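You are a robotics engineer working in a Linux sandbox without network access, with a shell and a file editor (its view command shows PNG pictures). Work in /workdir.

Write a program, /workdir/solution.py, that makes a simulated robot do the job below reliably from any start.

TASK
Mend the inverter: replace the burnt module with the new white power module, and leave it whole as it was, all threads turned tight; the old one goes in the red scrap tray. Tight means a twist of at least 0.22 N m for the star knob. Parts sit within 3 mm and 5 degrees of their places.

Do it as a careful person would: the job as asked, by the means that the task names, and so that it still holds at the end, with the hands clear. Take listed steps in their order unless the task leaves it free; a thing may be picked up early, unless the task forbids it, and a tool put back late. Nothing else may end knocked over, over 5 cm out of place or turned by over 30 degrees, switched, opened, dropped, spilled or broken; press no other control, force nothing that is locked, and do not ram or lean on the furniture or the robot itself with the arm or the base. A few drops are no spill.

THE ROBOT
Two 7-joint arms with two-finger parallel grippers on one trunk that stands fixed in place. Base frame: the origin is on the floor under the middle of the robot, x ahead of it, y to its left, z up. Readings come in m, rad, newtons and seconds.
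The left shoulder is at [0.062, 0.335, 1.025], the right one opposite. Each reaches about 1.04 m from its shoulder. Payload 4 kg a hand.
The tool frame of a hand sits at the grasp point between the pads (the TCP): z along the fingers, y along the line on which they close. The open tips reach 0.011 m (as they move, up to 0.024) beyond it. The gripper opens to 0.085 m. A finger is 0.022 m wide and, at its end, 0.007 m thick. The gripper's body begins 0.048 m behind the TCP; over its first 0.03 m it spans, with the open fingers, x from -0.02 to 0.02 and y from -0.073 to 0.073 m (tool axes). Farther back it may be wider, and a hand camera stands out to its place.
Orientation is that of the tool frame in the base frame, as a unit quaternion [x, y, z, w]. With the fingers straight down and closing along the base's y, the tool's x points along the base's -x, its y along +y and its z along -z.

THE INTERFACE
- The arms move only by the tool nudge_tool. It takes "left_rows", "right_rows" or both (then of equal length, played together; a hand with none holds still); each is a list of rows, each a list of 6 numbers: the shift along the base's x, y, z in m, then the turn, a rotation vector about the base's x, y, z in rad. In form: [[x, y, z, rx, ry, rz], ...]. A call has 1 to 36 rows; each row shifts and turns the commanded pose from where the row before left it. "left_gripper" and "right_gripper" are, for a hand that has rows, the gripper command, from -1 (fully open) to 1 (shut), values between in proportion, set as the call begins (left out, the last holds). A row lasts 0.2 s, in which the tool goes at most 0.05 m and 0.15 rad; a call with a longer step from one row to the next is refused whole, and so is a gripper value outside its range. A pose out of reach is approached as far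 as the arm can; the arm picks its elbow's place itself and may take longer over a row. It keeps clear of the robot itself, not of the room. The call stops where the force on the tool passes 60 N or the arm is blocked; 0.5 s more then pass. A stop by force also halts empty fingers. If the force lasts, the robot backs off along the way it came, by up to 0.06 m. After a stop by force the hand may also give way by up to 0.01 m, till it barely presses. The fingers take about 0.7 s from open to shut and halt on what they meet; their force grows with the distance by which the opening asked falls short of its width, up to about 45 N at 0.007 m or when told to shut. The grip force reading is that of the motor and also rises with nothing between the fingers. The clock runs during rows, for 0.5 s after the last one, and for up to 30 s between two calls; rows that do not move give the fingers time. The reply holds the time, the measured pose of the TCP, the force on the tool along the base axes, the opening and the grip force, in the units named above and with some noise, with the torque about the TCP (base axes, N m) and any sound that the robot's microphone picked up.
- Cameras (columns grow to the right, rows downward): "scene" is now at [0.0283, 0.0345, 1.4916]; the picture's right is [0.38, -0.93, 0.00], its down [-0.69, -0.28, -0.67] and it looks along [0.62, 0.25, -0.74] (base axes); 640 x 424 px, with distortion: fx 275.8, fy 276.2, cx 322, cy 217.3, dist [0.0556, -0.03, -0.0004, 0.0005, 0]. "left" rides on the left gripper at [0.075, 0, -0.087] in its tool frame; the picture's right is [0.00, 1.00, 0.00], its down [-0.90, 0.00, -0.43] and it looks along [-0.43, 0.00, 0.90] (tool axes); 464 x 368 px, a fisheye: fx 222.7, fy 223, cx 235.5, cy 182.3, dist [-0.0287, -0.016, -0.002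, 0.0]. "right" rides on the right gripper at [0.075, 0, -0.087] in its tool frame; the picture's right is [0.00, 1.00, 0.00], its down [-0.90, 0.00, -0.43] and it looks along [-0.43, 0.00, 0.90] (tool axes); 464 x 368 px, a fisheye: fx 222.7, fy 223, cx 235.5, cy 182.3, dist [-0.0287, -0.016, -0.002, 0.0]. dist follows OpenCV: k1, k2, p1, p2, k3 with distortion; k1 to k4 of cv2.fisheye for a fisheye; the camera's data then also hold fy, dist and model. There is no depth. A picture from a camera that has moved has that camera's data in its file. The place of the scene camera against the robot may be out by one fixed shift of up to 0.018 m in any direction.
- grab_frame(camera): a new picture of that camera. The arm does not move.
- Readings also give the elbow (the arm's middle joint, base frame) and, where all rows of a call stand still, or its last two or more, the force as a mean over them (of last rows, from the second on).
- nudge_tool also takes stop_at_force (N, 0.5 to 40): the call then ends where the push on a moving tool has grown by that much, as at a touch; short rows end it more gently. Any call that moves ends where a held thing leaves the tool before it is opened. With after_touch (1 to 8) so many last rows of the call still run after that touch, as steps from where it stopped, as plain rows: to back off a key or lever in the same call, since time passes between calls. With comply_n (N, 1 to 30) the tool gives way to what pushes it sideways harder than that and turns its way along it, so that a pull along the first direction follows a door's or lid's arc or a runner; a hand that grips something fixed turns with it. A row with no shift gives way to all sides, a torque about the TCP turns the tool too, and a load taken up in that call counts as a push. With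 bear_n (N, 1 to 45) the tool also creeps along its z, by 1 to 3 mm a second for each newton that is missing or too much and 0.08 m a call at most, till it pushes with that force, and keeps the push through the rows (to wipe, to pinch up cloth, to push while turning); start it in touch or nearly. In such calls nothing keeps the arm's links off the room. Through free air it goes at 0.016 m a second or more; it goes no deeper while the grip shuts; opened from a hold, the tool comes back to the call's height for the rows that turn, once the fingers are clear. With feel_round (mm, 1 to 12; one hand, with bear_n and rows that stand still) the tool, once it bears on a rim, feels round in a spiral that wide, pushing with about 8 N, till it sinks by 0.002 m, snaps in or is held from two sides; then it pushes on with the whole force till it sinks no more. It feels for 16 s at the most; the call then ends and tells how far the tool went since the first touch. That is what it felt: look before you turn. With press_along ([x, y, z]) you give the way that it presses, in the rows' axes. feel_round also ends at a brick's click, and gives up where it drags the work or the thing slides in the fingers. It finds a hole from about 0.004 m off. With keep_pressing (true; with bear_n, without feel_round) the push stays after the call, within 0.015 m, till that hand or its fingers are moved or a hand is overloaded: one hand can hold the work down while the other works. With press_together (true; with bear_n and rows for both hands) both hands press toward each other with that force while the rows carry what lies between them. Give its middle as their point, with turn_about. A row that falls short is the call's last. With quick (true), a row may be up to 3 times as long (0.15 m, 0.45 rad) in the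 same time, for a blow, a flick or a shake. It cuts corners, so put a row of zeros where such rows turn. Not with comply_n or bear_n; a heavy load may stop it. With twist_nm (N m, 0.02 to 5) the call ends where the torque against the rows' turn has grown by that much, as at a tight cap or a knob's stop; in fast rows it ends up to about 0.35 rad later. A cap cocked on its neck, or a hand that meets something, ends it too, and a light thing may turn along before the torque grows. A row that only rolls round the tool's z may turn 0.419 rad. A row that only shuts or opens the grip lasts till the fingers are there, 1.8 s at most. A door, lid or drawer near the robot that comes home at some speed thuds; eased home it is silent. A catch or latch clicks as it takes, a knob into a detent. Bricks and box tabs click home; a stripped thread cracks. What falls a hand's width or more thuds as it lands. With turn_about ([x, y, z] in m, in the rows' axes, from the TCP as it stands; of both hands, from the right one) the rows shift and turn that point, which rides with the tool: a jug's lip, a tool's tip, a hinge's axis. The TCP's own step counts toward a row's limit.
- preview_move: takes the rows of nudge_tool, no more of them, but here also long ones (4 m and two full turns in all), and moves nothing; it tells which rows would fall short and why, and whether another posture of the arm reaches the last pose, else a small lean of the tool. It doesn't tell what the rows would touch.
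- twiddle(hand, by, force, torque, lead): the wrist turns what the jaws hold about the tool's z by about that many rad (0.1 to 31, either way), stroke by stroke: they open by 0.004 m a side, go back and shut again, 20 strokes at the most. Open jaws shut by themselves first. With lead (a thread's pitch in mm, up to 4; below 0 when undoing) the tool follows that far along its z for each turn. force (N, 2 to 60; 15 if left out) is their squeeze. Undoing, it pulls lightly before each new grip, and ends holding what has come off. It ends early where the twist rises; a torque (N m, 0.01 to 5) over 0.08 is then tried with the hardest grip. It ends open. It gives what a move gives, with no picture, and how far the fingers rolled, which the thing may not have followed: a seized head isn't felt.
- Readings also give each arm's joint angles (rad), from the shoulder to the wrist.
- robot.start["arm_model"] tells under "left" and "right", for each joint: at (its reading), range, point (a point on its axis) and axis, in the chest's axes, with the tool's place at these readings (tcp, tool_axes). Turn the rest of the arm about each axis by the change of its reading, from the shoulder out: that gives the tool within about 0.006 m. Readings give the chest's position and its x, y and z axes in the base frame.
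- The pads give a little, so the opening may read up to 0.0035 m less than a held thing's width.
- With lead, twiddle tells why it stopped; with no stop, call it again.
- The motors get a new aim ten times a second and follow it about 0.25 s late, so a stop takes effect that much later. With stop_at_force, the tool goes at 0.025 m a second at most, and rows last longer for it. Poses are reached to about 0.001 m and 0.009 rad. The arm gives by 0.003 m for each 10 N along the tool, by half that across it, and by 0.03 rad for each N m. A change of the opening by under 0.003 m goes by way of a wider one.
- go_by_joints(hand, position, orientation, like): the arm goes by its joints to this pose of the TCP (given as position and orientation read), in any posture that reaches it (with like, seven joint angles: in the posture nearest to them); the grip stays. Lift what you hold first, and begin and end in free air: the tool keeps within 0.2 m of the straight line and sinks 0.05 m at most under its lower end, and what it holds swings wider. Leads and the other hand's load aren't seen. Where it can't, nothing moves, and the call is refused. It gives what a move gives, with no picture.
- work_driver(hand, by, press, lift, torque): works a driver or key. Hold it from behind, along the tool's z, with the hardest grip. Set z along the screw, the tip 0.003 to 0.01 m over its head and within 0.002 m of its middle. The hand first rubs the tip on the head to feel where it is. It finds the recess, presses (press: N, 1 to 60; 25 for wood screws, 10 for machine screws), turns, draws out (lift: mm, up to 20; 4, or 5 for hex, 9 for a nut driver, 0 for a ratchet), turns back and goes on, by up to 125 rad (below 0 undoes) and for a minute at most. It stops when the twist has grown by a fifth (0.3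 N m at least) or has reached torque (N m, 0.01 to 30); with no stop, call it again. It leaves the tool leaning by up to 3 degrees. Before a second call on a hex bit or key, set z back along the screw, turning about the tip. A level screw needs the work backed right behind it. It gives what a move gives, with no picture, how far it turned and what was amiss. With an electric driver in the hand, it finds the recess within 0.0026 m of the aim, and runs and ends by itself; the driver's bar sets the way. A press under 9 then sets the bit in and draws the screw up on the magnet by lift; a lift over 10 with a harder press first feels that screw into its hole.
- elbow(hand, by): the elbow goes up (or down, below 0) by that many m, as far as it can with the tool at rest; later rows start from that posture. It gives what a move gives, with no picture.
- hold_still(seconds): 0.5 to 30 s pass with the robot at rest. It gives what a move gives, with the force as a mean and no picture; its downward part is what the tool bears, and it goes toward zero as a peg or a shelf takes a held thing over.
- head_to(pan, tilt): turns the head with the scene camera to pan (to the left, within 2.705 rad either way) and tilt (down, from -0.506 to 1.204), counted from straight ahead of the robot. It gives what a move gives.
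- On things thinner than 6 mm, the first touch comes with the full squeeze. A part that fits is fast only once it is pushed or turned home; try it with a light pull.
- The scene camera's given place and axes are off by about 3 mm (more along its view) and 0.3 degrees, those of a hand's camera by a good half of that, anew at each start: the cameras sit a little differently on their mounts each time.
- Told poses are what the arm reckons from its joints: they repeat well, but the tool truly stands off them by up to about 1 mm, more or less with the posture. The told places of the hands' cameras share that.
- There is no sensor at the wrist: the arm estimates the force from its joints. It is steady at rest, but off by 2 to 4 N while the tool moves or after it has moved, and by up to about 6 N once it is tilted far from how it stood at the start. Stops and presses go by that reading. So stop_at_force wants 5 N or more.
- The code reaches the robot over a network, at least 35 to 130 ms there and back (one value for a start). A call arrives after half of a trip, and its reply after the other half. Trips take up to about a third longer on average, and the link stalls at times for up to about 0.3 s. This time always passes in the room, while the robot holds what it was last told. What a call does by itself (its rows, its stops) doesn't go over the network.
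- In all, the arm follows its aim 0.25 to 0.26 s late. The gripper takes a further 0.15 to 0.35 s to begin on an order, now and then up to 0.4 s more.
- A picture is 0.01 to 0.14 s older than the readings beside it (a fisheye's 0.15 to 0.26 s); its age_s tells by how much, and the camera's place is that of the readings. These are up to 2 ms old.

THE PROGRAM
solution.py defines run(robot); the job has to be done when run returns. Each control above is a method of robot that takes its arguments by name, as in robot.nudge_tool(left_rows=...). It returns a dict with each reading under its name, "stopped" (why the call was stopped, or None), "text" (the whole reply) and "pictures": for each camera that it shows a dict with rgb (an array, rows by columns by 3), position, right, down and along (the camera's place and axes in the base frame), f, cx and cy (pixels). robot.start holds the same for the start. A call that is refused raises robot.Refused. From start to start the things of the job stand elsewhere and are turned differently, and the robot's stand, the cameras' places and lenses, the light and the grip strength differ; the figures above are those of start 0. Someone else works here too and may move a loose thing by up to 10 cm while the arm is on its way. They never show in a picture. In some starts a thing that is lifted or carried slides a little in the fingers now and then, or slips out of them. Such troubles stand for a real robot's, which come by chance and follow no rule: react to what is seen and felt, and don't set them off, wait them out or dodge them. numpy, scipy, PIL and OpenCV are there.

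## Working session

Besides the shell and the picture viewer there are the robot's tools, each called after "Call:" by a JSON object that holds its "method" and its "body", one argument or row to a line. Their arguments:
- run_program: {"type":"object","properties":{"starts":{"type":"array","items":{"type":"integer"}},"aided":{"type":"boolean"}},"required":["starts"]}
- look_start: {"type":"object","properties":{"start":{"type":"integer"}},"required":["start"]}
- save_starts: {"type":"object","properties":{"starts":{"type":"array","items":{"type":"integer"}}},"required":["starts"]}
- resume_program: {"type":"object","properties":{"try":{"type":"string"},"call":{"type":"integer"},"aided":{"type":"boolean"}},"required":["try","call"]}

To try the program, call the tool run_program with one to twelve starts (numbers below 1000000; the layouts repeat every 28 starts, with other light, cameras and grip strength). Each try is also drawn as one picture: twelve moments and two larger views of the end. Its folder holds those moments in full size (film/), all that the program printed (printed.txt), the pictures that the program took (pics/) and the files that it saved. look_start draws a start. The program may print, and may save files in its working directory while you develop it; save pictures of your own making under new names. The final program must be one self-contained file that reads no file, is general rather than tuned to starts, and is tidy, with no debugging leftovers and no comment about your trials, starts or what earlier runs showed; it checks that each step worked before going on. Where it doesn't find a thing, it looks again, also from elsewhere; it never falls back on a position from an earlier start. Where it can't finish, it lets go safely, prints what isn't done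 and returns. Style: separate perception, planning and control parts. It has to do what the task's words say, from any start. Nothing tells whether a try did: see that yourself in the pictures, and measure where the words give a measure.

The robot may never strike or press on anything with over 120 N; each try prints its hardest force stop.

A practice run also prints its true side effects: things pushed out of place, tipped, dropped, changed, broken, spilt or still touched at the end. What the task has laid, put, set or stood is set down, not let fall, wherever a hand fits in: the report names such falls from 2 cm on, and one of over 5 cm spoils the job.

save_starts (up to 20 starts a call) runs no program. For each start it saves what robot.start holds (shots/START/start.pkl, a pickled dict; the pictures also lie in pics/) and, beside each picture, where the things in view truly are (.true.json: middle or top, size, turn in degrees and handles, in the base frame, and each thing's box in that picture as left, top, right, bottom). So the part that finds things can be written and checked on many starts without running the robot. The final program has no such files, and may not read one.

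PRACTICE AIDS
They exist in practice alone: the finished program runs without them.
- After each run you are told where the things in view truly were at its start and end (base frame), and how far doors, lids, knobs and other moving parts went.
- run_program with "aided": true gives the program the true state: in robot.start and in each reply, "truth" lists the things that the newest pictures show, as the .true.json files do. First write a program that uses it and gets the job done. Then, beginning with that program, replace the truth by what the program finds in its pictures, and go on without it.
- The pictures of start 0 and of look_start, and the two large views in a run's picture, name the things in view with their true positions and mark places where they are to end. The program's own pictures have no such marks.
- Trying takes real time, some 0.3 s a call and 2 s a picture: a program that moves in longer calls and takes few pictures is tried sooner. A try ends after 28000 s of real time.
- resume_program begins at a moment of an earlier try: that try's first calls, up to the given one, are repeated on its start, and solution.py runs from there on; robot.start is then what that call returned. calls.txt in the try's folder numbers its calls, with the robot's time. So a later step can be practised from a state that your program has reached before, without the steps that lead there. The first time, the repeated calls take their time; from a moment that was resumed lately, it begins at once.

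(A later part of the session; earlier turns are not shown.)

```bash
cd /workdir && awk '/== do take_off_knob/,/== do take_off_bar/' runs/024_start41/log.txt | cut -c1-330
```

```text
== do take_off_knob
== close_on knob
32 t69 nudge_tool left_rows=1x sum [0. 0. 0.] 0.0 left_gripper=-1.0 -> [539.7 295.3 832.4] yaw -90.2 tilt 0.3 w 0.0851 F [0.7, -1.0, -0.8] Tz -0.04 j7 -1.302  
33 t72 nudge_tool left_rows=10x sum [125.  -65.4  67.6] 0.1 -> [664.4 228.8 899.5] yaw -90.2 tilt 0.1 w 0.0851 F [-0.2, 0.1, -1.1] Tz 0.1 j7 -1.51  
34 PIC white [0.665, 0.321] 0.783 y-90.0 t0; white [0.575, 0.136] 0.74 y88.0 t0; blue [0.665, 0.285] 0.805 y-90.0 t0; star [0.665, 0.285] 0.815 y-90.0 t0; orange [0.54, 0.295] 0.74 y-90.0 t0; burnt [0.665, 0.249] 0.783 y-90.0 t0; finned [0.665, 0.285] 0.74 y-90.0 t0; red [0.72, 0.107] 0.74 y-90.0 t0
      fit_pose heat sink [665.  283.8 739.4] yaw 90.0 tilt 0.0 moved [ 0.2 -0.4  0.  -0.  -0.   0.2] roll 0 vis 1.00 conf 1.00 ref 0.00 
      fit_pose knob [665.  284.  814.4] yaw 89.8 tilt 0.0 moved [-0.   0.2  0.   0.   0.  -3.2] roll 0 vis 1.00 conf 0.67 ref 0.24 
      fit_pose knob [665.1 283.9 814.4] yaw 90.3 tilt 0.0 moved [   0.     0.1    0.     0.     0.  -255.6] roll 0 vis 1.00 conf 0.70 ref 0.23 
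      fit_pose knob [665.6 283.4 814.4] yaw 137.4 tilt 0.0 moved [  0.6  -0.4   0.    0.    0.  304.4] roll 0 vis 1.00 conf 0.38 ref 0.14 
      fit_pose knob [665.  283.9 814.4] yaw 149.7 tilt 0.0 moved [ -0.1   0.1   0.    0.   -0.  257.2] roll 0 vis 1.00 conf 0.66 ref 0.24 
35 t74 nudge_tool left_rows=1x sum [0. 0. 0.] 0.0 left_gripper=-0.27 -> [665.3 229.2 899.4] yaw -90.2 tilt 0.3 w 0.0544 F [-1.4, -1.2, -0.1] Tz 0.05 j7 -1.51  
36 t76 nudge_tool left_rows=4x sum [ 0.5 54.9  0. ] 0.4 -> [665.4 284.6 899.8] yaw -89.7 tilt 0.4 w 0.0544 F [0.6, -0.9, -0.5] Tz -0.04 j7 -1.424  
37 t77 nudge_tool left_rows=6x sum [ -0.2  -0.3 -20.7] -0.0 stop_at_force=15 -> [665.1 283.4 879.3] yaw -89.7 tilt 0.2 w 0.0544 F [0.7, 0.2, 0.5] Tz 0.08 j7 -1.417  
38 t80 nudge_tool left_rows=9x sum [ -0.    0.3 -35.2] -0.0 stop_at_force=10 -> [665.1 284.4 843.7] yaw -89.7 tilt 0.2 w 0.0544 F [0.1, -1.0, 1.4] Tz 0.13 j7 -1.403  
39 t82 nudge_tool left_rows=1x sum [0. 0. 0.] 0.0 left_gripper=1 -> [665.2 284.5 844.1] yaw -89.7 tilt 0.3 w 0.0318 F [1.2, -0.6, 0.9] Tz 0.18 j7 -1.403  
40 t88 nudge_tool left_rows=30x sum [0. 0. 0.] 28.6 bear_n=15 twist_nm=1.0 -> [665.1 284.6 844.2] yaw -61.4 tilt 0.4 w 0.0318 F [-4.1, 0.1, 15.6] Tz -0.05 j7 -1.836  
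41 t160 twiddle hand=left by=-31 lead=-1.25 force=15 -> [665.6 284.6 847.6] yaw -0.8 tilt 0.4 w 0.0477 F [0.2, -0.1, -0.2] Tz 0.08 j7 -2.822  ['fingers rolled: -13.614', 'strokes: 5']
42 t232 twiddle hand=left by=-31 lead=-1.25 force=15 -> [665.7 284.1 850.5] yaw -0.6 tilt 0.4 w 0.0481 F [1.2, -1.5, -0.1] Tz -0.03 j7 -2.836  ['fingers rolled: -12.566', 'strokes: 5']
43 t301 twiddle hand=left by=-31 lead=-1.25 force=15 -> [665.1 283.8 859.7] yaw -0.7 tilt 0.5 w 0.0318 F [0.2, -1.5, 0.4] Tz -0.15 j7 -2.841 it has come off its thread and is still held ['fingers rolled: -12.566', 'strokes: 5', 'stopped: it has come off its thread and is still held']
44 t302 nudge_tool left_rows=1x sum [0. 0. 0.] 0.0 left_gripper=1 -> [665.  283.8 859.5] yaw -0.7 tilt 0.5 w 0.0318 F [0.6, -1.2, 0.1] Tz -0.11 j7 -2.841  
FORCED DROP take_off_knob  [0.6655, 0.2839, 0.8754]
45 t306 nudge_tool left_rows=5x sum [ 0.  0. 20.] 0.0 stop_at_force=20 -> [665.5 283.9 875.3] yaw -0.7 tilt 0.5 w 0.0 F [1.9, -1.4, -0.5] Tz -0.07 j7 -2.852 the held thing left the tool 
PRINT take off knob: it slipped out of the fingers; trying again
== recover
46 t309 nudge_tool left_rows=8x sum [-0.3  0.1 35.2] 0.0 -> [665.4 283.7 911. ] yaw -0.7 tilt 0.5 w 0.0 F [-0.3, -1.1, 1.0] Tz -0.12 j7 -2.873  
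47 t310 nudge_tool left_rows=4x sum [ 0.   0.  38.8] 0.0 -> [665.6 283.8 948.8] yaw -0.7 tilt 0.5 w 0.0 F [0.6, -0.3, -0.2] Tz -0.08 j7 -2.897  
48 t312 nudge_tool left_rows=1x sum [0. 0. 0.] 0.0 left_gripper=-1.0 -> [665.5 283.7 948.7] yaw -0.7 tilt 0.5 w 0.0851 F [0.5, -0.8, 0.1] Tz -0.07 j7 -2.897  
== hunt
49 t314 nudge_tool left_rows=6x sum [0.9 0.  0.3] -24.2 -> [666.1 283.4 949.7] yaw -24.6 tilt 0.1 w 0.0851 F [0.4, -1.0, -0.4] Tz -0.05 j7 -2.522  
50 PIC white [0.665, 0.32] 0.783 y-90.0 t0; white [0.575, 0.136] 0.74 y88.0 t0; blue [0.665, 0.284] 0.805 y-90.0 t0; star [0.665, 0.284] 0.822 y-1.0 t0; orange [0.54, 0.295] 0.74 y-90.0 t0; burnt [0.665, 0.248] 0.783 y-90.0 t0; finned [0.665, 0.284] 0.74 y-90.0 t0; red [0.72, 0.107] 0.74 y-90.0 t0
51 t318 nudge_tool left_rows=18x sum [0.1 0.3 0. ] -120.5 -> [666.5 283.2 949.6] yaw -145.3 tilt 0.3 w 0.0851 F [-0.2, -1.4, 0.7] Tz 0.07 j7 -0.606  
52 PIC white [0.665, 0.32] 0.783 y-90.0 t0; white [0.575, 0.136] 0.74 y88.0 t0; blue [0.665, 0.284] 0.805 y-90.0 t0; star [0.665, 0.284] 0.822 y-1.0 t0; orange [0.54, 0.295] 0.74 y-90.0 t0; burnt [0.665, 0.248] 0.783 y-90.0 t0; finned [0.665, 0.284] 0.74 y-90.0 t0; red [0.72, 0.107] 0.74 y-90.0 t0
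53 t323 nudge_tool left_rows=17x sum [-0.1  0.4  0. ] -117.4 -> [665.6 283.6 949.6] yaw 97.4 tilt 0.2 w 0.0851 F [1.0, -0.4, -0.8] Tz -0.05 j7 1.258  
54 PIC white [0.665, 0.32] 0.783 y-90.0 t0; white [0.575, 0.136] 0.74 y88.0 t0; blue [0.665, 0.284] 0.805 y-90.0 t0; star [0.665, 0.284] 0.822 y-1.0 t0; orange [0.54, 0.295] 0.74 y-90.0 t0; burnt [0.665, 0.248] 0.783 y-90.0 t0; finned [0.665, 0.284] 0.74 y-90.0 t0; red [0.72, 0.107] 0.74 y-90.0 t0
== inspect
55 t328 nudge_tool left_rows=4x sum [ -0.4 -42.2   0. ] -0.3 -> [665.4 241.2 949.1] yaw 97.1 tilt 0.1 w 0.0851 F [0.1, -0.2, -0.3] Tz 0.05 j7 1.194  
56 t330 nudge_tool left_rows=8x sum [  0.1   0.2 -33.1] -0.0 stop_at_force=15 -> [665.7 241.8 916.5] yaw 97.1 tilt 0.1 w 0.0851 F [1.2, -0.9, 0.1] Tz -0.06 j7 1.187  
57 PIC white [0.665, 0.32] 0.783 y-90.0 t0; white [0.575, 0.136] 0.74 y88.0 t0; blue [0.665, 0.284] 0.805 y-90.0 t0; star [0.665, 0.284] 0.822 y-1.0 t0; orange [0.54, 0.295] 0.74 y-90.0 t0; burnt [0.665, 0.248] 0.783 y-90.0 t0; finned [0.665, 0.284] 0.74 y-90.0 t0; red [0.72, 0.107] 0.74 y-90.0 t0
58 t335 nudge_tool left_rows=17x sum [28.  62.2  0. ] 117.4 -> [694.4 303.6 916.7] yaw -145.6 tilt 0.3 w 0.0851 F [-0.7, -1.6, 1.2] Tz -0.03 j7 -0.564  
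59 PIC white [0.665, 0.32] 0.783 y-90.0 t0; white [0.575, 0.136] 0.74 y88.0 t0; blue [0.665, 0.284] 0.805 y-90.0 t0; star [0.665, 0.284] 0.822 y-1.0 t0; orange [0.54, 0.295] 0.74 y-90.0 t0; burnt [0.665, 0.248] 0.783 y-90.0 t0; finned [0.665, 0.284] 0.74 y-90.0 t0; red [0.72, 0.107] 0.74 y-90.0 t0
60 t340 nudge_tool left_rows=18x sum [-69.6  -5.5   0. ] 120.4 -> [625.9 298.4 916.5] yaw -25.1 tilt 0.2 w 0.0851 F [0.1, -0.7, 0.9] Tz 0.04 j7 -2.417  
61 PIC white [0.665, 0.32] 0.783 y-90.0 t0; white [0.575, 0.136] 0.74 y88.0 t0; blue [0.665, 0.284] 0.805 y-90.0 t0; star [0.665, 0.284] 0.822 y-1.0 t0; orange [0.54, 0.295] 0.74 y-90.0 t0; burnt [0.665, 0.248] 0.783 y-90.0 t0; finned [0.665, 0.284] 0.74 y-90.0 t0; red [0.72, 0.107] 0.74 y-90.0 t0
      fit_fallen knob [663.8 285.2 822. ] yaw -59.5 tilt 5.5 moved [   11.      9.1    -8.5 -1315.8  -664.3 -2768. ] roll 5 vis 1.00 conf 0.83 ref 0.04 
== close_on knob
62 t350 nudge_tool left_rows=1x sum [0. 0. 0.] 0.0 left_gripper=-1.0 -> [626.  298.6 916.8] yaw -25.2 tilt 0.4 w 0.0851 F [0.9, -0.4, 0.0] Tz -0.01 j7 -2.417  
63 t353 nudge_tool left_rows=11x sum [ 39.8 -69.5   0. ] -64.9 -> [665.  229.4 916.7] yaw -89.9 tilt 0.2 w 0.0851 F [-0.1, -1.8, 1.2] Tz -0.06 j7 -1.555  
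64 t355 nudge_tool left_rows=5x sum [  0.   -0.3 -17.2] -0.1 stop_at_force=15 -> [665.4 229.2 899.5] yaw -89.9 tilt 0.2 w 0.0851 F [0.0, -0.8, 1.6] Tz 0.0 j7 -1.55  
65 PIC white [0.665, 0.32] 0.783 y-90.0 t0; white [0.575, 0.136] 0.74 y88.0 t0; blue [0.665, 0.284] 0.805 y-90.0 t0; star [0.665, 0.284] 0.822 y-1.0 t0; orange [0.54, 0.295] 0.74 y-90.0 t0; burnt [0.665, 0.248] 0.783 y-90.0 t0; finned [0.665, 0.284] 0.74 y-90.0 t0; red [0.72, 0.107] 0.74 y-90.0 t0
      fit_pose heat sink [664.8 284.  739.4] yaw 90.0 tilt 0.0 moved [-0.3  0.2  0.  -0.   0.   0. ] roll 0 vis 1.00 conf 1.00 ref 0.00 
      fit_pose knob [663.6 285.2 822. ] yaw -60.8 tilt 5.5 moved [  0.1  -0.3   0.    0.   -0.  -22.8] roll 5 vis 1.00 conf 0.56 ref 0.23 
      fit_pose knob [663.9 285.4 822. ] yaw -61.0 tilt 5.5 moved [   0.4   -0.    -0.    -0.     0.  -289.7] roll 5 vis 1.00 conf 0.56 ref 0.24 
      fit_pose knob [663.2 285.3 822. ] yaw -14.2 tilt 5.5 moved [ -0.3  -0.1  -0.    0.   -0.  263.9] roll 5 vis 1.00 conf 0.24 ref 0.36 
      fit_pose knob [663.3 284.9 822. ] yaw -0.9 tilt 5.5 moved [ -0.2  -0.6   0.    0.   -0.  233.7] roll 5 vis 1.00 conf 0.54 ref 0.24 
66 t357 nudge_tool left_rows=1x sum [0. 0. 0.] 0.0 left_gripper=-0.27 -> [665.5 229.2 900. ] yaw -90.4 tilt 0.0 w 0.054 F [0.2, -1.2, 1.1] Tz 0.01 j7 -1.543  
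67 t359 nudge_tool left_rows=7x sum [ 2.9 51.6  0. ] -30.7 -> [667.7 280.3 898.8] yaw -120.9 tilt 5.3 w 0.054 F [0.3, -1.9, 1.5] Tz 0.04 j7 -1.023  
68 t360 nudge_tool left_rows=3x sum [  0.2   0.2 -10. ] 0.1 stop_at_force=15 -> [668.7 280.5 889.4] yaw -120.8 tilt 5.4 w 0.054 F [0.6, -0.5, 0.7] Tz 0.06 j7 -1.023  
69 t362 nudge_tool left_rows=10x sum [ -2.8   2.6 -37.8] -0.0 stop_at_force=10 -> [665.1 283.1 851.2] yaw -120.8 tilt 5.7 w 0.054 F [-0.3, -1.5, 1.2] Tz 0.1 j7 -1.019  
70 t364 nudge_tool left_rows=1x sum [0. 0. 0.] 0.0 left_gripper=1 -> [666.2 282.9 851.7] yaw -120.8 tilt 5.4 w 0.0329 F [3.6, -2.8, 0.1] Tz 0.12 j7 -1.018  
71 t373 nudge_tool left_rows=30x sum [0. 0. 0.] 28.6 bear_n=15 twist_nm=1.0 -> [666.1 285.2 846.5] yaw -93.2 tilt 4.5 w 0.0359 F [-2.8, 0.0, 12.6] Tz -0.32 j7 -1.417  
72 t428 twiddle hand=left by=-31 lead=-1.25 force=15 -> [659.  269.8 849.8] yaw 175.0 tilt 5.0 w 0.0226 F [-0.7, -1.7, 1.6] Tz 0.03 j7 -0.021 the grip shut on nothing ['fingers rolled: -4.73', 'strokes: 3', 'stopped: the grip shut on nothing']
73 t446 twiddle hand=left by=-31 lead=-1.25 force=15 -> [679.5 247.9 856.3] yaw -5.1 tilt 4.9 w 0.0226 F [-0.1, -2.1, 0.9] Tz -0.06 j7 -2.913 it has come off its thread and is still held ['fingers rolled: -3.159', 'strokes: 3', 'stopped: it has come off its thread and is still held']
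74 t446 nudge_tool left_rows=1x sum [0. 0. 0.] 0.0 left_gripper=1 -> [679.4 247.9 856.1] yaw -5.1 tilt 4.9 w 0.0226 F [0.1, -1.8, 1.0] Tz -0.06 j7 -2.913  
PRINT take off knob: the fingers did not close on it; trying again
== recover
75 t448 nudge_tool left_rows=1x sum [0. 0. 0.] 0.0 left_gripper=0.14 -> [680.1 247.9 856.6] yaw -5.1 tilt 4.9 w 0.0366 F [0.4, -1.0, -0.2] Tz -0.01 j7 -2.913  
76 t450 nudge_tool left_rows=8x sum [ 3.1 -0.7 37.4] 0.0 -> [683.2 247.3 894.5] yaw -5.1 tilt 4.9 w 0.0366 F [0.5, -1.6, 1.0] Tz -0.06 j7 -2.939  
== close_on knob
77 t451 nudge_tool left_rows=1x sum [0. 0. 0.] 0.0 left_gripper=-1.0 -> [683.2 247.3 894.2] yaw -5.1 tilt 4.9 w 0.0851 F [0.2, -1.1, 0.5] Tz -0.04 j7 -2.939  
78 t455 nudge_tool left_rows=14x sum [-17.9 -18.2   5.7] -84.8 -> [665.4 228.7 899.9] yaw -90.0 tilt 0.3 w 0.0851 F [-0.2, -0.4, 0.6] Tz -0.02 j7 -1.569  
79 PIC white [0.645, 0.287] 0.783 y-28.0 t0; white [0.568, 0.133] 0.74 y91.0 t0; blue [0.676, 0.27] 0.805 y-29.0 t0; star [0.648, 0.14] 0.733 y-177.0 t90; orange [0.54, 0.295] 0.74 y-90.0 t0; burnt [0.708, 0.253] 0.783 y-28.0 t0; finned [0.676, 0.27] 0.74 y-28.0 t0; red [0.72, 0.107] 0.74 y-90.0 t0
      fit_pose heat sink [664.6 293.6 739.4] yaw 85.6 tilt 0.0 moved [ -0.2   9.6   0.   -0.   -0.  -75.6] roll 0 vis 1.00 conf 0.06 ref 0.64 
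      search heat sink [675.1 270.2 739.4] yaw 151.9 tilt 0.0 moved [  10.3  -13.8    0.    -0.    -0.  1080.8] roll 0 vis 1.00 conf 1.00 ref 0.00 
80 t458 nudge_tool left_rows=10x sum [58.6 15.4  0. ] 61.9 -> [723.1 244.5 899.4] yaw -27.9 tilt 0.2 w 0.0851 F [-0.8, -0.9, -0.9] Tz 0.01 j7 -2.592  
81 PIC white [0.645, 0.287] 0.783 y-28.0 t0; white [0.568, 0.133] 0.74 y91.0 t0; blue [0.676, 0.27] 0.805 y-29.0 t0; star [0.648, 0.14] 0.733 y-177.0 t90; orange [0.54, 0.295] 0.74 y-90.0 t0; burnt [0.708, 0.253] 0.783 y-28.0 t0; finned [0.676, 0.27] 0.74 y-28.0 t0; red [0.72, 0.107] 0.74 y-90.0 t0
      fit_pose heat sink [675.5 269.9 739.4] yaw 151.7 tilt 0.0 moved [ 0.4 -0.2  0.  -0.  -0.  -3.1] roll 0 vis 1.00 conf 1.00 ref 0.00 
      fit_pose knob [673.9 269.4 822. ] yaw 1.0 tilt 5.5 moved [0. 0. 0. 0. 0. 0.] roll 5 vis 1.00 conf 0.00 ref 0.83 
      fit_pose knob [673.8 269.4 822. ] yaw 21.0 tilt 5.5 moved [-0.   0.  -0.  -0.  -0.  86.1] roll 5 vis 1.00 conf 0.03 ref 0.88 
      fit_pose knob [673.9 269.4 822. ] yaw 25.2 tilt 5.5 moved [   0.    -0.     0.     0.     0.  -103.8] roll 5 vis 1.00 conf 0.03 ref 0.86 
      fit_pose knob [673.9 269.4 822. ] yaw 46.1 tilt 5.5 moved [0. 0. 0. 0. 0. 0.] roll 5 vis 1.00 conf 0.00 ref 0.86 
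== hunt
82 t461 nudge_tool left_rows=6x sum [-48.4  25.4  49.9] 1.9 -> [674.6 269.6 949.8] yaw -26.0 tilt 0.2 w 0.0851 F [0.6, -2.1, -0.2] Tz 0.0 j7 -2.55  
83 PIC white [0.645, 0.287] 0.783 y-28.0 t0; white [0.568, 0.133] 0.74 y91.0 t0; blue [0.676, 0.27] 0.805 y-29.0 t0; star [0.648, 0.14] 0.733 y-177.0 t90; orange [0.54, 0.295] 0.74 y-90.0 t0; burnt [0.708, 0.253] 0.783 y-28.0 t0; finned [0.676, 0.27] 0.74 y-28.0 t0; red [0.72, 0.107] 0.74 y-90.0 t0
84 t466 nudge_tool left_rows=18x sum [0.2 0.1 0. ] -120.4 -> [675.3 269.5 949.6] yaw -146.3 tilt 0.2 w 0.0851 F [1.0, -0.8, 0.9] Tz -0.09 j7 -0.628  
85 PIC white [0.645, 0.287] 0.783 y-28.0 t0; white [0.568, 0.133] 0.74 y91.0 t0; blue [0.676, 0.27] 0.805 y-29.0 t0; star [0.648, 0.14] 0.733 y-177.0 t90; orange [0.54, 0.295] 0.74 y-90.0 t0; burnt [0.708, 0.253] 0.783 y-28.0 t0; finned [0.676, 0.27] 0.74 y-28.0 t0; red [0.72, 0.107] 0.74 y-90.0 t0
86 t470 nudge_tool left_rows=17x sum [-0.2  0.1  0. ] -117.5 -> [675.  269.5 949.3] yaw 96.0 tilt 0.2 w 0.0851 F [0.7, -0.9, 0.2] Tz -0.12 j7 1.251  
87 PIC white [0.645, 0.287] 0.783 y-28.0 t0; white [0.568, 0.133] 0.74 y91.0 t0; blue [0.676, 0.27] 0.805 y-29.0 t0; star [0.648, 0.14] 0.733 y-177.0 t90; orange [0.54, 0.295] 0.74 y-90.0 t0; burnt [0.708, 0.253] 0.783 y-28.0 t0; finned [0.676, 0.27] 0.74 y-28.0 t0; red [0.72, 0.107] 0.74 y-90.0 t0
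== inspect
88 t476 nudge_tool left_rows=8x sum [ -32.2 -171.     0. ] -12.5 -> [642.9  98.6 949.7] yaw 83.5 tilt 0.3 w 0.0851 F [0.9, -1.0, 0.5] Tz 0.02 j7 1.178  
89 t480 nudge_tool left_rows=18x sum [ -0.1   0.  -80.2] 0.0 stop_at_force=15 -> [642.6  98.8 869.4] yaw 83.7 tilt 0.3 w 0.0851 F [1.0, -1.1, 1.8] Tz 0.01 j7 1.154  
90 PIC white [0.645, 0.287] 0.783 y-28.0 t0; white [0.568, 0.133] 0.74 y91.0 t0; blue [0.676, 0.27] 0.805 y-29.0 t0; star [0.648, 0.14] 0.733 y-177.0 t90; orange [0.54, 0.295] 0.74 y-90.0 t0; burnt [0.708, 0.253] 0.783 y-28.0 t0; red [0.72, 0.107] 0.74 y-90.0 t0; finned [0.676, 0.27] 0.74 y-28.0 t0
91 t485 nudge_tool left_rows=17x sum [41.9 54.   0. ] 117.4 -> [684.6 152.8 869.3] yaw -158.9 tilt 0.1 w 0.0851 F [1.0, -1.2, 1.0] Tz -0.12 j7 -0.59  
92 PIC white [0.645, 0.287] 0.783 y-28.0 t0; white [0.568, 0.133] 0.74 y91.0 t0; blue [0.676, 0.27] 0.805 y-29.0 t0; star [0.648, 0.14] 0.733 y-177.0 t90; orange [0.54, 0.295] 0.74 y-90.0 t0; burnt [0.708, 0.253] 0.783 y-28.0 t0; red [0.72, 0.107] 0.74 y-90.0 t0; finned [0.676, 0.27] 0.74 y-28.0 t0
93 t489 nudge_tool left_rows=18x sum [-68.6  10.6   0. ] 120.3 -> [615.6 163.4 869.7] yaw -38.6 tilt 0.2 w 0.0851 F [0.7, -0.9, 0.3] Tz -0.07 j7 -2.426  
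< truncated 222 characters >8.0 t0; finned [0.676, 0.27] 0.74 y-28.0 t0; red [0.72, 0.107] 0.74 y-90.0 t0
      fit_fallen knob [645.7 151.  755.9] yaw 6.6 tilt 90.0 moved [  0.3   1.3   0.7  -0.   -0.  -40. ] roll 90 vis 1.00 conf 0.79 ref 0.07 
== rearrange
      PLAN plan_regrip knob None
      PLAN plan_drag knob [-0.0306 -0.0739  0.    ]
95 t506 nudge_tool left_rows=1x sum [0. 0. 0.] 0.0 left_gripper=1.0 -> [615.7 163.6 869.6] yaw -38.6 tilt 0.2 w 0.0 F [0.9, -1.2, -2.0] Tz -0.06 j7 -2.424  
96 t509 nudge_tool left_rows=13x sum [ 31.8 -28.1   0. ] -81.4 -> [647.9 135.6 869.2] yaw -120.0 tilt 0.2 w 0.0 F [0.6, -2.2, 0.5] Tz -0.07 j7 -1.227  
97 t512 nudge_tool left_rows=13x sum [ -0.2  -0.1 -55.2] -0.0 stop_at_force=15 -> [647.3 135.1 813.8] yaw -119.9 tilt 0.2 w 0.0 F [0.9, -1.3, 0.9] Tz 0.1 j7 -1.216  
98 t514 nudge_tool left_rows=8x sum [  0.1   0.1 -31.8] -0.1 stop_at_force=7.0 -> [648.  135.  795.8] yaw -119.9 tilt 0.2 w 0.0 F [1.5, 1.0, 2.4] Tz 0.04 j7 -1.213 stopped in row 7: TOUCH 
99 t516 nudge_tool left_rows=4x sum [  0.    0.  -13.6] 0.0 stop_at_force=7.0 -> [648.2 134.9 795.8] yaw -119.9 tilt 0.0 w 0.0 F [0.7, -1.5, 2.8] Tz -0.07 j7 -1.213 stopped in row 4: TOUCH 
      set_down = 0.0016381092631963072 
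100 t522 nudge_tool left_rows=27x sum [-30.6 -73.9   0. ] 0.0 bear_n=5 press_along=[ 0  0 -1] -> [618.5  61.3 795.7] yaw -120.0 tilt 0.1 w 0.0 F [1.4, -1.1, 5.1] Tz 0.02 j7 -1.335  
101 t524 nudge_tool left_rows=7x sum [ 0.  0. 30.] 0.0 -> [617.5  62.4 823.5] yaw -119.9 tilt 0.0 w 0.0 F [0.7, -2.3, 0.0] Tz -0.04 j7 -1.342  
102 t526 nudge_tool left_rows=6x sum [ 0.   0.  73.7] -0.0 -> [618.1  62.2 897.1] yaw -119.9 tilt 0.0 w 0.0 F [0.1, -2.4, -0.1] Tz -0.12 j7 -1.361  
103 t527 nudge_tool left_rows=1x sum [0. 0. 0.] 0.0 left_gripper=-1.0 -> [618.   62.2 896.8] yaw -119.9 tilt 0.0 w 0.0847 F [-0.5, -1.9, -0.4] Tz -0.09 j7 -1.361  
== inspect
104 t530 nudge_tool left_rows=12x sum [-29.7  32.7   0. ] 74.0 -> [587.6  95.3 896.1] yaw -46.0 tilt 0.3 w 0.0847 F [0.9, -1.4, 0.0] Tz -0.04 j7 -2.459  
105 t532 nudge_tool left_rows=7x sum [  0.5  -0.4 -27.8] 0.0 stop_at_force=15 -> [588.2  94.8 868.9] yaw -46.2 tilt 0.3 w 0.0847 F [0.4, -1.3, 1.8] Tz 0.03 j7 -2.443  
106 PIC white [0.645, 0.287] 0.783 y-28.0 t0; white [0.568, 0.133] 0.74 y91.0 t0; blue [0.676, 0.27] 0.805 y-29.0 t0; star [0.62, 0.069] 0.733 y-176.0 t90; orange [0.54, 0.295] 0.74 y-90.0 t0; burnt [0.708, 0.253] 0.783 y-28.0 t0; red [0.72, 0.107] 0.74 y-90.0 t0; finned [0.676, 0.27] 0.74 y-28.0 t0
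107 t537 nudge_tool left_rows=18x sum [ 66.9 -19.4   0.2] -120.2 -> [655.8  75.8 868.5] yaw -166.3 tilt 0.5 w 0.0847 F [0.5, -0.9, -0.5] Tz -0.08 j7 -0.6  
108 PIC white [0.645, 0.287] 0.783 y-28.0 t0; white [0.568, 0.133] 0.74 y91.0 t0; blue [0.676, 0.27] 0.805 y-29.0 t0; star [0.62, 0.069] 0.733 y-176.0 t90; orange [0.54, 0.295] 0.74 y-90.0 t0; burnt [0.708, 0.253] 0.783 y-28.0 t0; red [0.72, 0.107] 0.74 y-90.0 t0; finned [0.676, 0.27] 0.74 y-28.0 t0
109 t541 nudge_tool left_rows=17x sum [-48.6 -48.7   0.4] -117.4 -> [607.8  27.9 869.7] yaw 76.1 tilt 0.2 w 0.0847 F [0.9, 0.0, 1.8] Tz 0.04 j7 1.148  
110 PIC white [0.645, 0.287] 0.783 y-28.0 t0; white [0.568, 0.133] 0.74 y91.0 t0; blue [0.676, 0.27] 0.805 y-29.0 t0; star [0.62, 0.069] 0.733 y-176.0 t90; orange [0.54, 0.295] 0.74 y-90.0 t0; burnt [0.708, 0.253] 0.783 y-28.0 t0; red [0.72, 0.107] 0.74 y-90.0 t0; finned [0.676, 0.27] 0.74 y-28.0 t0
      fit_fallen knob [618.2  79.9 755.6] yaw 3.7 tilt 90.0 moved [  3.1   2.8  -0.3  -0.    0.  -50.1] roll 90 vis 1.00 conf 0.86 ref 0.10 
111 t553 nudge_tool left_rows=1x sum [0. 0. 0.] 0.0 left_gripper=-1.0 -> [607.7  27.8 869.6] yaw 76.1 tilt 0.2 w 0.0847 F [1.0, -1.4, 0.9] Tz -0.07 j7 1.148  
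== rearrange
      PLAN knob [618.2  79.9 755.6] yaw 3.7 tilt 90.0 roll 90 w34 lean 15>21 to roll 54 [560.  84.]
112 t560 nudge_tool left_rows=1x sum [0. 0. 0.] 0.0 left_gripper=-0.18 -> [607.7  27.8 869.6] yaw 76.1 tilt 0.2 w 0.05 F [0.4, -2.2, 0.1] Tz -0.04 j7 1.148  
113 t566 nudge_tool left_rows=29x sum [12.8 22.   0. ] 195.3 -> [620.7  49.3 869.9] yaw -86.3 tilt 15.1 w 0.05 F [-0.1, -0.3, 0.4] Tz -0.05 j7 -2.054  
114 t569 nudge_tool left_rows=13x sum [ -0.3   0.  -59.9] 0.0 stop_at_force=15 -> [620.9  49.4 809.3] yaw -86.5 tilt 15.1 w 0.05 F [0.3, -0.1, 0.8] Tz -0.04 j7 -2.063  
115 t572 nudge_tool left_rows=11x sum [ -1.1  11.1 -41.1] 0.1 stop_at_force=10 -> [619.1  60.2 768.3] yaw -86.1 tilt 15.0 w 0.05 F [-0.2, -1.5, 1.4] Tz -0.04 j7 -2.058  
116 t574 nudge_tool left_rows=1x sum [0. 0. 0.] 0.0 left_gripper=1 -> [619.2  60.5 769.1] yaw -86.1 tilt 15.0 w 0.0352 F [-0.3, -1.6, 2.0] Tz -0.09 j7 -2.058  
117 t576 nudge_tool left_rows=5x sum [ 0.  0. 20.] 0.0 stop_at_force=20 -> [619.7  60.6 789. ] yaw -86.1 tilt 15.0 w 0.0352 F [0.4, -2.2, 0.4] Tz -0.21 j7 -2.053  
118 t578 nudge_tool left_rows=10x sum [-59.5  15.   65.4] -3.5 -> [559.8  75.7 854.3] yaw -89.8 tilt 20.5 w 0.0352 F [0.9, -2.4, 1.1] Tz -0.23 j7 -1.473  
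119 t582 nudge_tool left_rows=13x sum [  0.1  -0.1 -55.2] -0.1 stop_at_force=15 -> [559.9  75.3 798.9] yaw -89.8 tilt 20.4 w 0.0352 F [1.3, -1.9, 0.3] Tz 0.05 j7 -1.4  
120 t584 nudge_tool left_rows=11x sum [  0.    0.1 -42. ] -0.1 stop_at_force=7.0 -> [560.   76.2 769.7] yaw -89.9 tilt 20.9 w 0.0352 F [1.4, -0.7, 2.2] Tz -0.05 j7 -1.347 stopped in row 9: TOUCH 
121 t585 nudge_tool left_rows=4x sum [  0.    0.  -12.8] 0.0 stop_at_force=7.0 -> [560.4  75.7 769.7] yaw -89.9 tilt 20.9 w 0.0352 F [0.4, -2.1, 1.8] Tz 0.02 j7 -1.349 stopped in row 3: TOUCH 
      set_down = 0.0008460326358080798 
122 t586 nudge_tool left_rows=1x sum [0. 0. 0.] 0.0 left_gripper=-0.18 -> [560.4  75.7 769.6] yaw -89.9 tilt 20.9 w 0.0507 F [0.5, -1.9, 1.2] Tz 0.04 j7 -1.349  
123 t589 nudge_tool left_rows=10x sum [ 0.  16.1 42.9] 0.0 -> [559.9  91.7 812.9] yaw -89.9 tilt 20.9 w 0.0507 F [-0.3, -1.1, 1.1] Tz 0.05 j7 -1.374  
124 t591 nudge_tool left_rows=7x sum [ 0.   0.  86.8] 0.0 -> [559.9  91.1 900.2] yaw -89.9 tilt 20.9 w 0.0507 F [0.3, -0.9, -0.3] Tz 0.09 j7 -1.492  
125 t592 nudge_tool left_rows=1x sum [0. 0. 0.] 0.0 left_gripper=-1.0 -> [559.9  91.1 900.2] yaw -89.9 tilt 20.9 w 0.0851 F [0.0, -0.9, -0.2] Tz 0.08 j7 -1.492  
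== inspect
126 t595 nudge_tool left_rows=10x sum [-26.2  12.4   0. ] 41.4 -> [534.2 104.6 899.7] yaw -47.6 tilt 0.1 w 0.0851 F [0.4, -1.9, 1.4] Tz 0.14 j7 -2.47  
127 t597 nudge_tool left_rows=8x sum [ -0.2  -0.4 -30.4] -0.0 stop_at_force=15 -> [533.7 103.7 869.7] yaw -47.6 tilt 0.1 w 0.0851 F [-0.3, -1.2, 0.9] Tz 0.09 j7 -2.452  
128 PIC white [0.645, 0.287] 0.783 y-28.0 t0; white [0.568, 0.133] 0.74 y91.0 t0; blue [0.676, 0.27] 0.805 y-29.0 t0; star [0.56, 0.074] 0.729 y-135.0 t55; orange [0.54, 0.295] 0.74 y-90.0 t0; burnt [0.708, 0.253] 0.783 y-28.0 t0; red [0.72, 0.107] 0.74 y-90.0 t0; finned [0.676, 0.27] 0.74 y-28.0 t0
129 t602 nudge_tool left_rows=18x sum [ 66.1 -21.2   0. ] -120.3 -> [599.2  83.2 869.2] yaw -167.9 tilt 0.1 w 0.0851 F [-0.7, -1.0, 0.0] Tz -0.1 j7 -0.651  
130 PIC white [0.645, 0.287] 0.783 y-28.0 t0; white [0.568, 0.133] 0.74 y91.0 t0; blue [0.676, 0.27] 0.805 y-29.0 t0; star [0.56, 0.074] 0.729 y-135.0 t55; orange [0.54, 0.295] 0.74 y-90.0 t0; burnt [0.708, 0.253] 0.783 y-28.0 t0; red [0.72, 0.107] 0.74 y-90.0 t0; finned [0.676, 0.27] 0.74 y-28.0 t0
131 t606 nudge_tool left_rows=17x sum [-49.5 -47.2   0. ] -117.5 -> [549.3  37.1 869.2] yaw 74.5 tilt 0.2 w 0.0851 F [0.7, -1.2, 0.6] Tz -0.06 j7 1.019  
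132 PIC white [0.645, 0.287] 0.783 y-28.0 t0; white [0.568, 0.133] 0.74 y91.0 t0; blue [0.676, 0.27] 0.805 y-29.0 t0; star [0.56, 0.074] 0.729 y-135.0 t55; orange [0.54, 0.295] 0.74 y-90.0 t0; burnt [0.708, 0.253] 0.783 y-28.0 t0; red [0.72, 0.107] 0.74 y-90.0 t0; finned [0.676, 0.27] 0.74 y-28.0 t0
      fit_fallen knob [559.6  82.8 747.5] yaw 1.0 tilt 54.4 moved [-1.1 -0.7  0.1  5.6  2.5 17.2] roll 54 vis 1.00 conf 0.95 ref 0.04 
133 t619 nudge_tool left_rows=1x sum [0. 0. 0.] 0.0 left_gripper=-1.0 -> [549.5  36.9 869.4] yaw 74.5 tilt 0.1 w 0.0851 F [1.4, -0.7, 1.0] Tz -0.09 j7 1.019  
== rearrange
      PLAN knob [559.6  82.8 747.5] yaw 1.0 tilt 54.4 roll 54 w34 lean 32>22 to roll 0 [560.  74.]
134 t629 nudge_tool left_rows=1x sum [0. 0. 0.] 0.0 left_gripper=-0.18 -> [549.5  36.9 869.4] yaw 74.5 tilt 0.1 w 0.0503 F [0.7, -1.3, 0.7] Tz -0.06 j7 1.019  
135 t631 nudge_tool left_rows=9x sum [10.7 -1.   0. ] 15.6 -> [559.8  35.9 869.3] yaw 91.0 tilt 32.0 w 0.0503 F [-0.3, 0.4, 0.2] Tz -0.16 j7 0.719  
136 t634 nudge_tool left_rows=13x sum [  0.3  -0.2 -57.3] 0.0 stop_at_force=15 -> [559.9  35.3 811.4] yaw 90.9 tilt 31.9 w 0.0503 F [-1.4, 0.0, 1.3] Tz -0.13 j7 0.672  
137 t638 nudge_tool left_rows=13x sum [ -0.2  27.4 -43.6] 0.0 stop_at_force=10 -> [560.4  63.  767.2] yaw 91.0 tilt 32.0 w 0.0503 F [-0.3, -1.1, 2.4] Tz -0.02 j7 0.621  
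138 t640 nudge_tool left_rows=1x sum [0. 0. 0.] 0.0 left_gripper=1 -> [560.3  62.6 767.5] yaw 90.9 tilt 31.9 w 0.0352 F [-0.1, -1.2, 1.4] Tz -0.06 j7 0.621  
139 t641 nudge_tool left_rows=5x sum [ 0.  0. 20.] 0.0 stop_at_force=20 -> [560.5  62.9 787.5] yaw 90.9 tilt 31.9 w 0.0352 F [-0.6, -0.9, -0.1] Tz -0.26 j7 0.635  
140 t644 nudge_tool left_rows=9x sum [ 0.  16.7  9.6] -0.8 -> [560.9  80.1 798.1] yaw 90.1 tilt 22.5 w 0.0352 F [1.9, -0.7, 0.3] Tz -0.14 j7 1.052  
141 t646 nudge_tool left_rows=11x sum [ -0.5  -0.3 -42.2] -0.0 stop_at_force=7.0 -> [560.7  78.7 768.2] yaw 90.0 tilt 22.5 w 0.0352 F [0.6, -1.3, 1.3] Tz 0.01 j7 1.052 stopped in row 10: TOUCH 
142 t648 nudge_tool left_rows=4x sum [  0.    0.  -12.5] 0.0 stop_at_force=7.0 -> [560.6  79.5 767.8] yaw 90.1 tilt 22.7 w 0.0352 F [-0.1, -1.0, 1.5] Tz -0.01 j7 1.056 stopped in row 3: TOUCH 
      set_down = 0.00010062751581997251 
143 t649 nudge_tool left_rows=1x sum [0. 0. 0.] 0.0 left_gripper=-0.18 -> [560.6  79.4 767.8] yaw 90.1 tilt 22.7 w 0.0507 F [0.5, -0.8, 1.2] Tz -0.03 j7 1.056  
144 t651 nudge_tool left_rows=10x sum [ 0.  17.9 43.2] 0.0 -> [560.   97.7 811.1] yaw 90.0 tilt 22.7 w 0.0507 F [0.0, -2.0, -0.4] Tz -0.03 j7 1.079  
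145 t653 nudge_tool left_rows=7x sum [ 0.   0.  88.4] -0.0 -> [559.8  97.7 899.4] yaw 90.1 tilt 22.7 w 0.0507 F [0.1, -0.5, 0.5] Tz -0.12 j7 1.077  
146 t655 nudge_tool left_rows=1x sum [0. 0. 0.] 0.0 left_gripper=-1.0 -> [559.9  97.7 899.5] yaw 90.1 tilt 22.7 w 0.0851 F [-0.3, -0.8, 0.7] Tz -0.06 j7 1.077  
== inspect
147 t657 nudge_tool left_rows=7x sum [-10.3 -61.2   0. ] -15.1 -> [549.7  36.5 899.3] yaw 74.5 tilt 0.2 w 0.0851 F [-0.1, -0.6, 0.6] Tz 0.03 j7 0.979  
148 t659 nudge_tool left_rows=7x sum [ -0.   -0.1 -30. ] 0.1 stop_at_force=15 -> [549.7  36.5 868.9] yaw 74.6 tilt 0.3 w 0.0851 F [0.3, -1.3, 0.6] Tz 0.08 j7 0.963  
149 PIC white [0.645, 0.287] 0.783 y-28.0 t0; white [0.568, 0.133] 0.74 y91.0 t0; blue [0.676, 0.27] 0.805 y-29.0 t0; star [0.561, 0.075] 0.74 y-120.0 t0; orange [0.54, 0.295] 0.74 y-90.0 t0; burnt [0.708, 0.253] 0.783 y-28.0 t0; red [0.72, 0.107] 0.74 y-90.0 t0; finned [0.676, 0.27] 0.74 y-28.0 t0
150 t663 nudge_tool left_rows=17x sum [49.7 46.9  0.2] 117.4 -> [599.5  83.1 869.6] yaw -168.1 tilt 0.4 w 0.0851 F [0.5, -0.9, 0.4] Tz -0.12 j7 -0.695  
151 PIC white [0.645, 0.287] 0.783 y-28.0 t0; white [0.568, 0.133] 0.74 y91.0 t0; blue [0.676, 0.27] 0.805 y-29.0 t0; star [0.561, 0.075] 0.74 y-120.0 t0; orange [0.54, 0.295] 0.74 y-90.0 t0; burnt [0.708, 0.253] 0.783 y-28.0 t0; red [0.72, 0.107] 0.74 y-90.0 t0; finned [0.676, 0.27] 0.74 y-28.0 t0
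152 t668 nudge_tool left_rows=18x sum [-66.1  21.3   0. ] 120.4 -> [533.1 103.9 869.5] yaw -47.5 tilt 0.0 w 0.0851 F [0.7, -0.8, 0.5] Tz -0.08 j7 -2.515  
153 PIC white [0.645, 0.287] 0.783 y-28.0 t0; white [0.568, 0.133] 0.74 y91.0 t0; blue [0.676, 0.27] 0.805 y-29.0 t0; star [0.561, 0.075] 0.74 y-120.0 t0; orange [0.54, 0.295] 0.74 y-90.0 t0; burnt [0.708, 0.253] 0.783 y-28.0 t0; red [0.72, 0.107] 0.74 y-90.0 t0; finned [0.676, 0.27] 0.74 y-28.0 t0
      fit_fallen knob [560.2  75.  739.4] yaw 0.2 tilt 0.0 moved [-0.   0.1 -0.3  2.8 -1.2  1.3] roll 0 vis 1.00 conf 0.91 ref 0.07 
154 t679 nudge_tool left_rows=1x sum [0. 0. 0.] 0.0 left_gripper=-1.0 -> [533.2 103.9 869.3] yaw -47.5 tilt 0.0 w 0.0851 F [1.6, -1.7, -0.4] Tz -0.09 j7 -2.513  
155 t682 nudge_tool left_rows=12x sum [ 27.  -29.2   0. ] -72.3 -> [560.5  74.5 870.2] yaw -120.0 tilt 0.2 w 0.0851 F [1.0, -0.6, -0.2] Tz -0.01 j7 -1.47  
156 t685 nudge_tool left_rows=11x sum [ -0.1   0.2 -45.9] 0.1 stop_at_force=15 -> [560.7  75.4 823.6] yaw -119.9 tilt 0.2 w 0.0851 F [0.8, 0.3, 0.5] Tz -0.02 j7 -1.463  
157 PIC white [0.645, 0.287] 0.783 y-28.0 t0; white [0.568, 0.133] 0.74 y91.0 t0; blue [0.676, 0.27] 0.805 y-29.0 t0; star [0.561, 0.075] 0.74 y-120.0 t0; orange [0.54, 0.295] 0.74 y-90.0 t0; burnt [0.708, 0.253] 0.783 y-28.0 t0; red [0.72, 0.107] 0.74 y-90.0 t0; finned [0.676, 0.27] 0.74 y-28.0 t0
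      fit_pose knob [559.8  74.6 739.4] yaw 0.1 tilt 0.0 moved [-0.4 -0.4  0.  -0.  -0.  -0.8] roll 0 vis 1.00 conf 0.95 ref 0.00 
158 t687 nudge_tool left_rows=1x sum [0. 0. 0.] 0.0 left_gripper=-0.27 -> [560.8  75.3 823.9] yaw -119.9 tilt 0.2 w 0.0544 F [1.2, 0.5, 0.9] Tz 0.01 j7 -1.463  
159 t688 nudge_tool left_rows=3x sum [-0.7 -0.6  0. ] -0.0 -> [560.   73.9 823.9] yaw -119.9 tilt 0.2 w 0.0544 F [-0.3, 0.8, 1.2] Tz -0.07 j7 -1.466  
160 t690 nudge_tool left_rows=5x sum [ -0.1   0.3 -19.9] 0.0 stop_at_force=15 -> [559.6  74.7 803.8] yaw -119.9 tilt 0.2 w 0.0544 F [-0.7, -1.0, 0.7] Tz -0.07 j7 -1.463  
161 t692 nudge_tool left_rows=9x sum [  0.1  -0.1 -34.9] 0.0 stop_at_force=10 -> [559.3  74.4 768.7] yaw -119.9 tilt 0.3 w 0.0544 F [0.7, -1.0, -0.1] Tz 0.11 j7 -1.45  
162 t693 nudge_tool left_rows=1x sum [0. 0. 0.] 0.0 left_gripper=1 -> [559.6  74.4 769. ] yaw -119.9 tilt 0.3 w 0.0318 F [-0.8, -1.4, 0.8] Tz 0.07 j7 -1.45  
163 t695 nudge_tool left_rows=5x sum [ 0.  0. 20.] 0.0 stop_at_force=20 -> [560.2  74.6 788.8] yaw -119.9 tilt 0.3 w 0.0318 F [0.3, -1.3, 0.3] Tz -0.05 j7 -1.45  
== park
164 t697 nudge_tool left_rows=7x sum [55.  -5.4 65.1] -0.0 -> [614.6  69.7 853.7] yaw -119.9 tilt 0.4 w 0.0318 F [-0.3, -1.6, 0.4] Tz -0.01 j7 -1.428  
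165 t700 nudge_tool left_rows=12x sum [  0.1  -0.2 -54.8] -0.0 stop_at_force=15 -> [614.5  68.9 799. ] yaw -119.9 tilt 0.4 w 0.0318 F [1.1, -1.3, 1.7] Tz -0.08 j7 -1.438  
166 t703 nudge_tool left_rows=11x sum [  0.1   0.2 -42. ] -0.0 stop_at_force=7.0 -> [615.5  69.  769. ] yaw -119.9 tilt 0.3 w 0.0318 F [0.4, -1.3, 1.4] Tz -0.05 j7 -1.433 stopped in row 10: TOUCH 
167 t704 nudge_tool left_rows=3x sum [  0.   0. -12.] 0.0 stop_at_force=7.0 -> [615.1  69.3 769. ] yaw -119.9 tilt 0.4 w 0.0318 F [1.0, -1.2, -0.1] Tz -0.01 j7 -1.433 stopped in row 3: TOUCH 
      set_down = -8.908300753313059e-09 
168 t706 nudge_tool left_rows=1x sum [0. 0. 0.] 0.0 left_gripper=-0.27 -> [615.2  69.2 769. ] yaw -119.9 tilt 0.4 w 0.0544 F [0.9, -1.0, 0.3] Tz -0.07 j7 -1.433  
169 t708 nudge_tool left_rows=8x sum [-0.   0.2 35.1] 0.0 -> [614.9  69.4 804.5] yaw -119.9 tilt 0.4 w 0.0548 F [1.3, -1.2, 0.1] Tz -0.06 j7 -1.435  
== do take_off_bar
```

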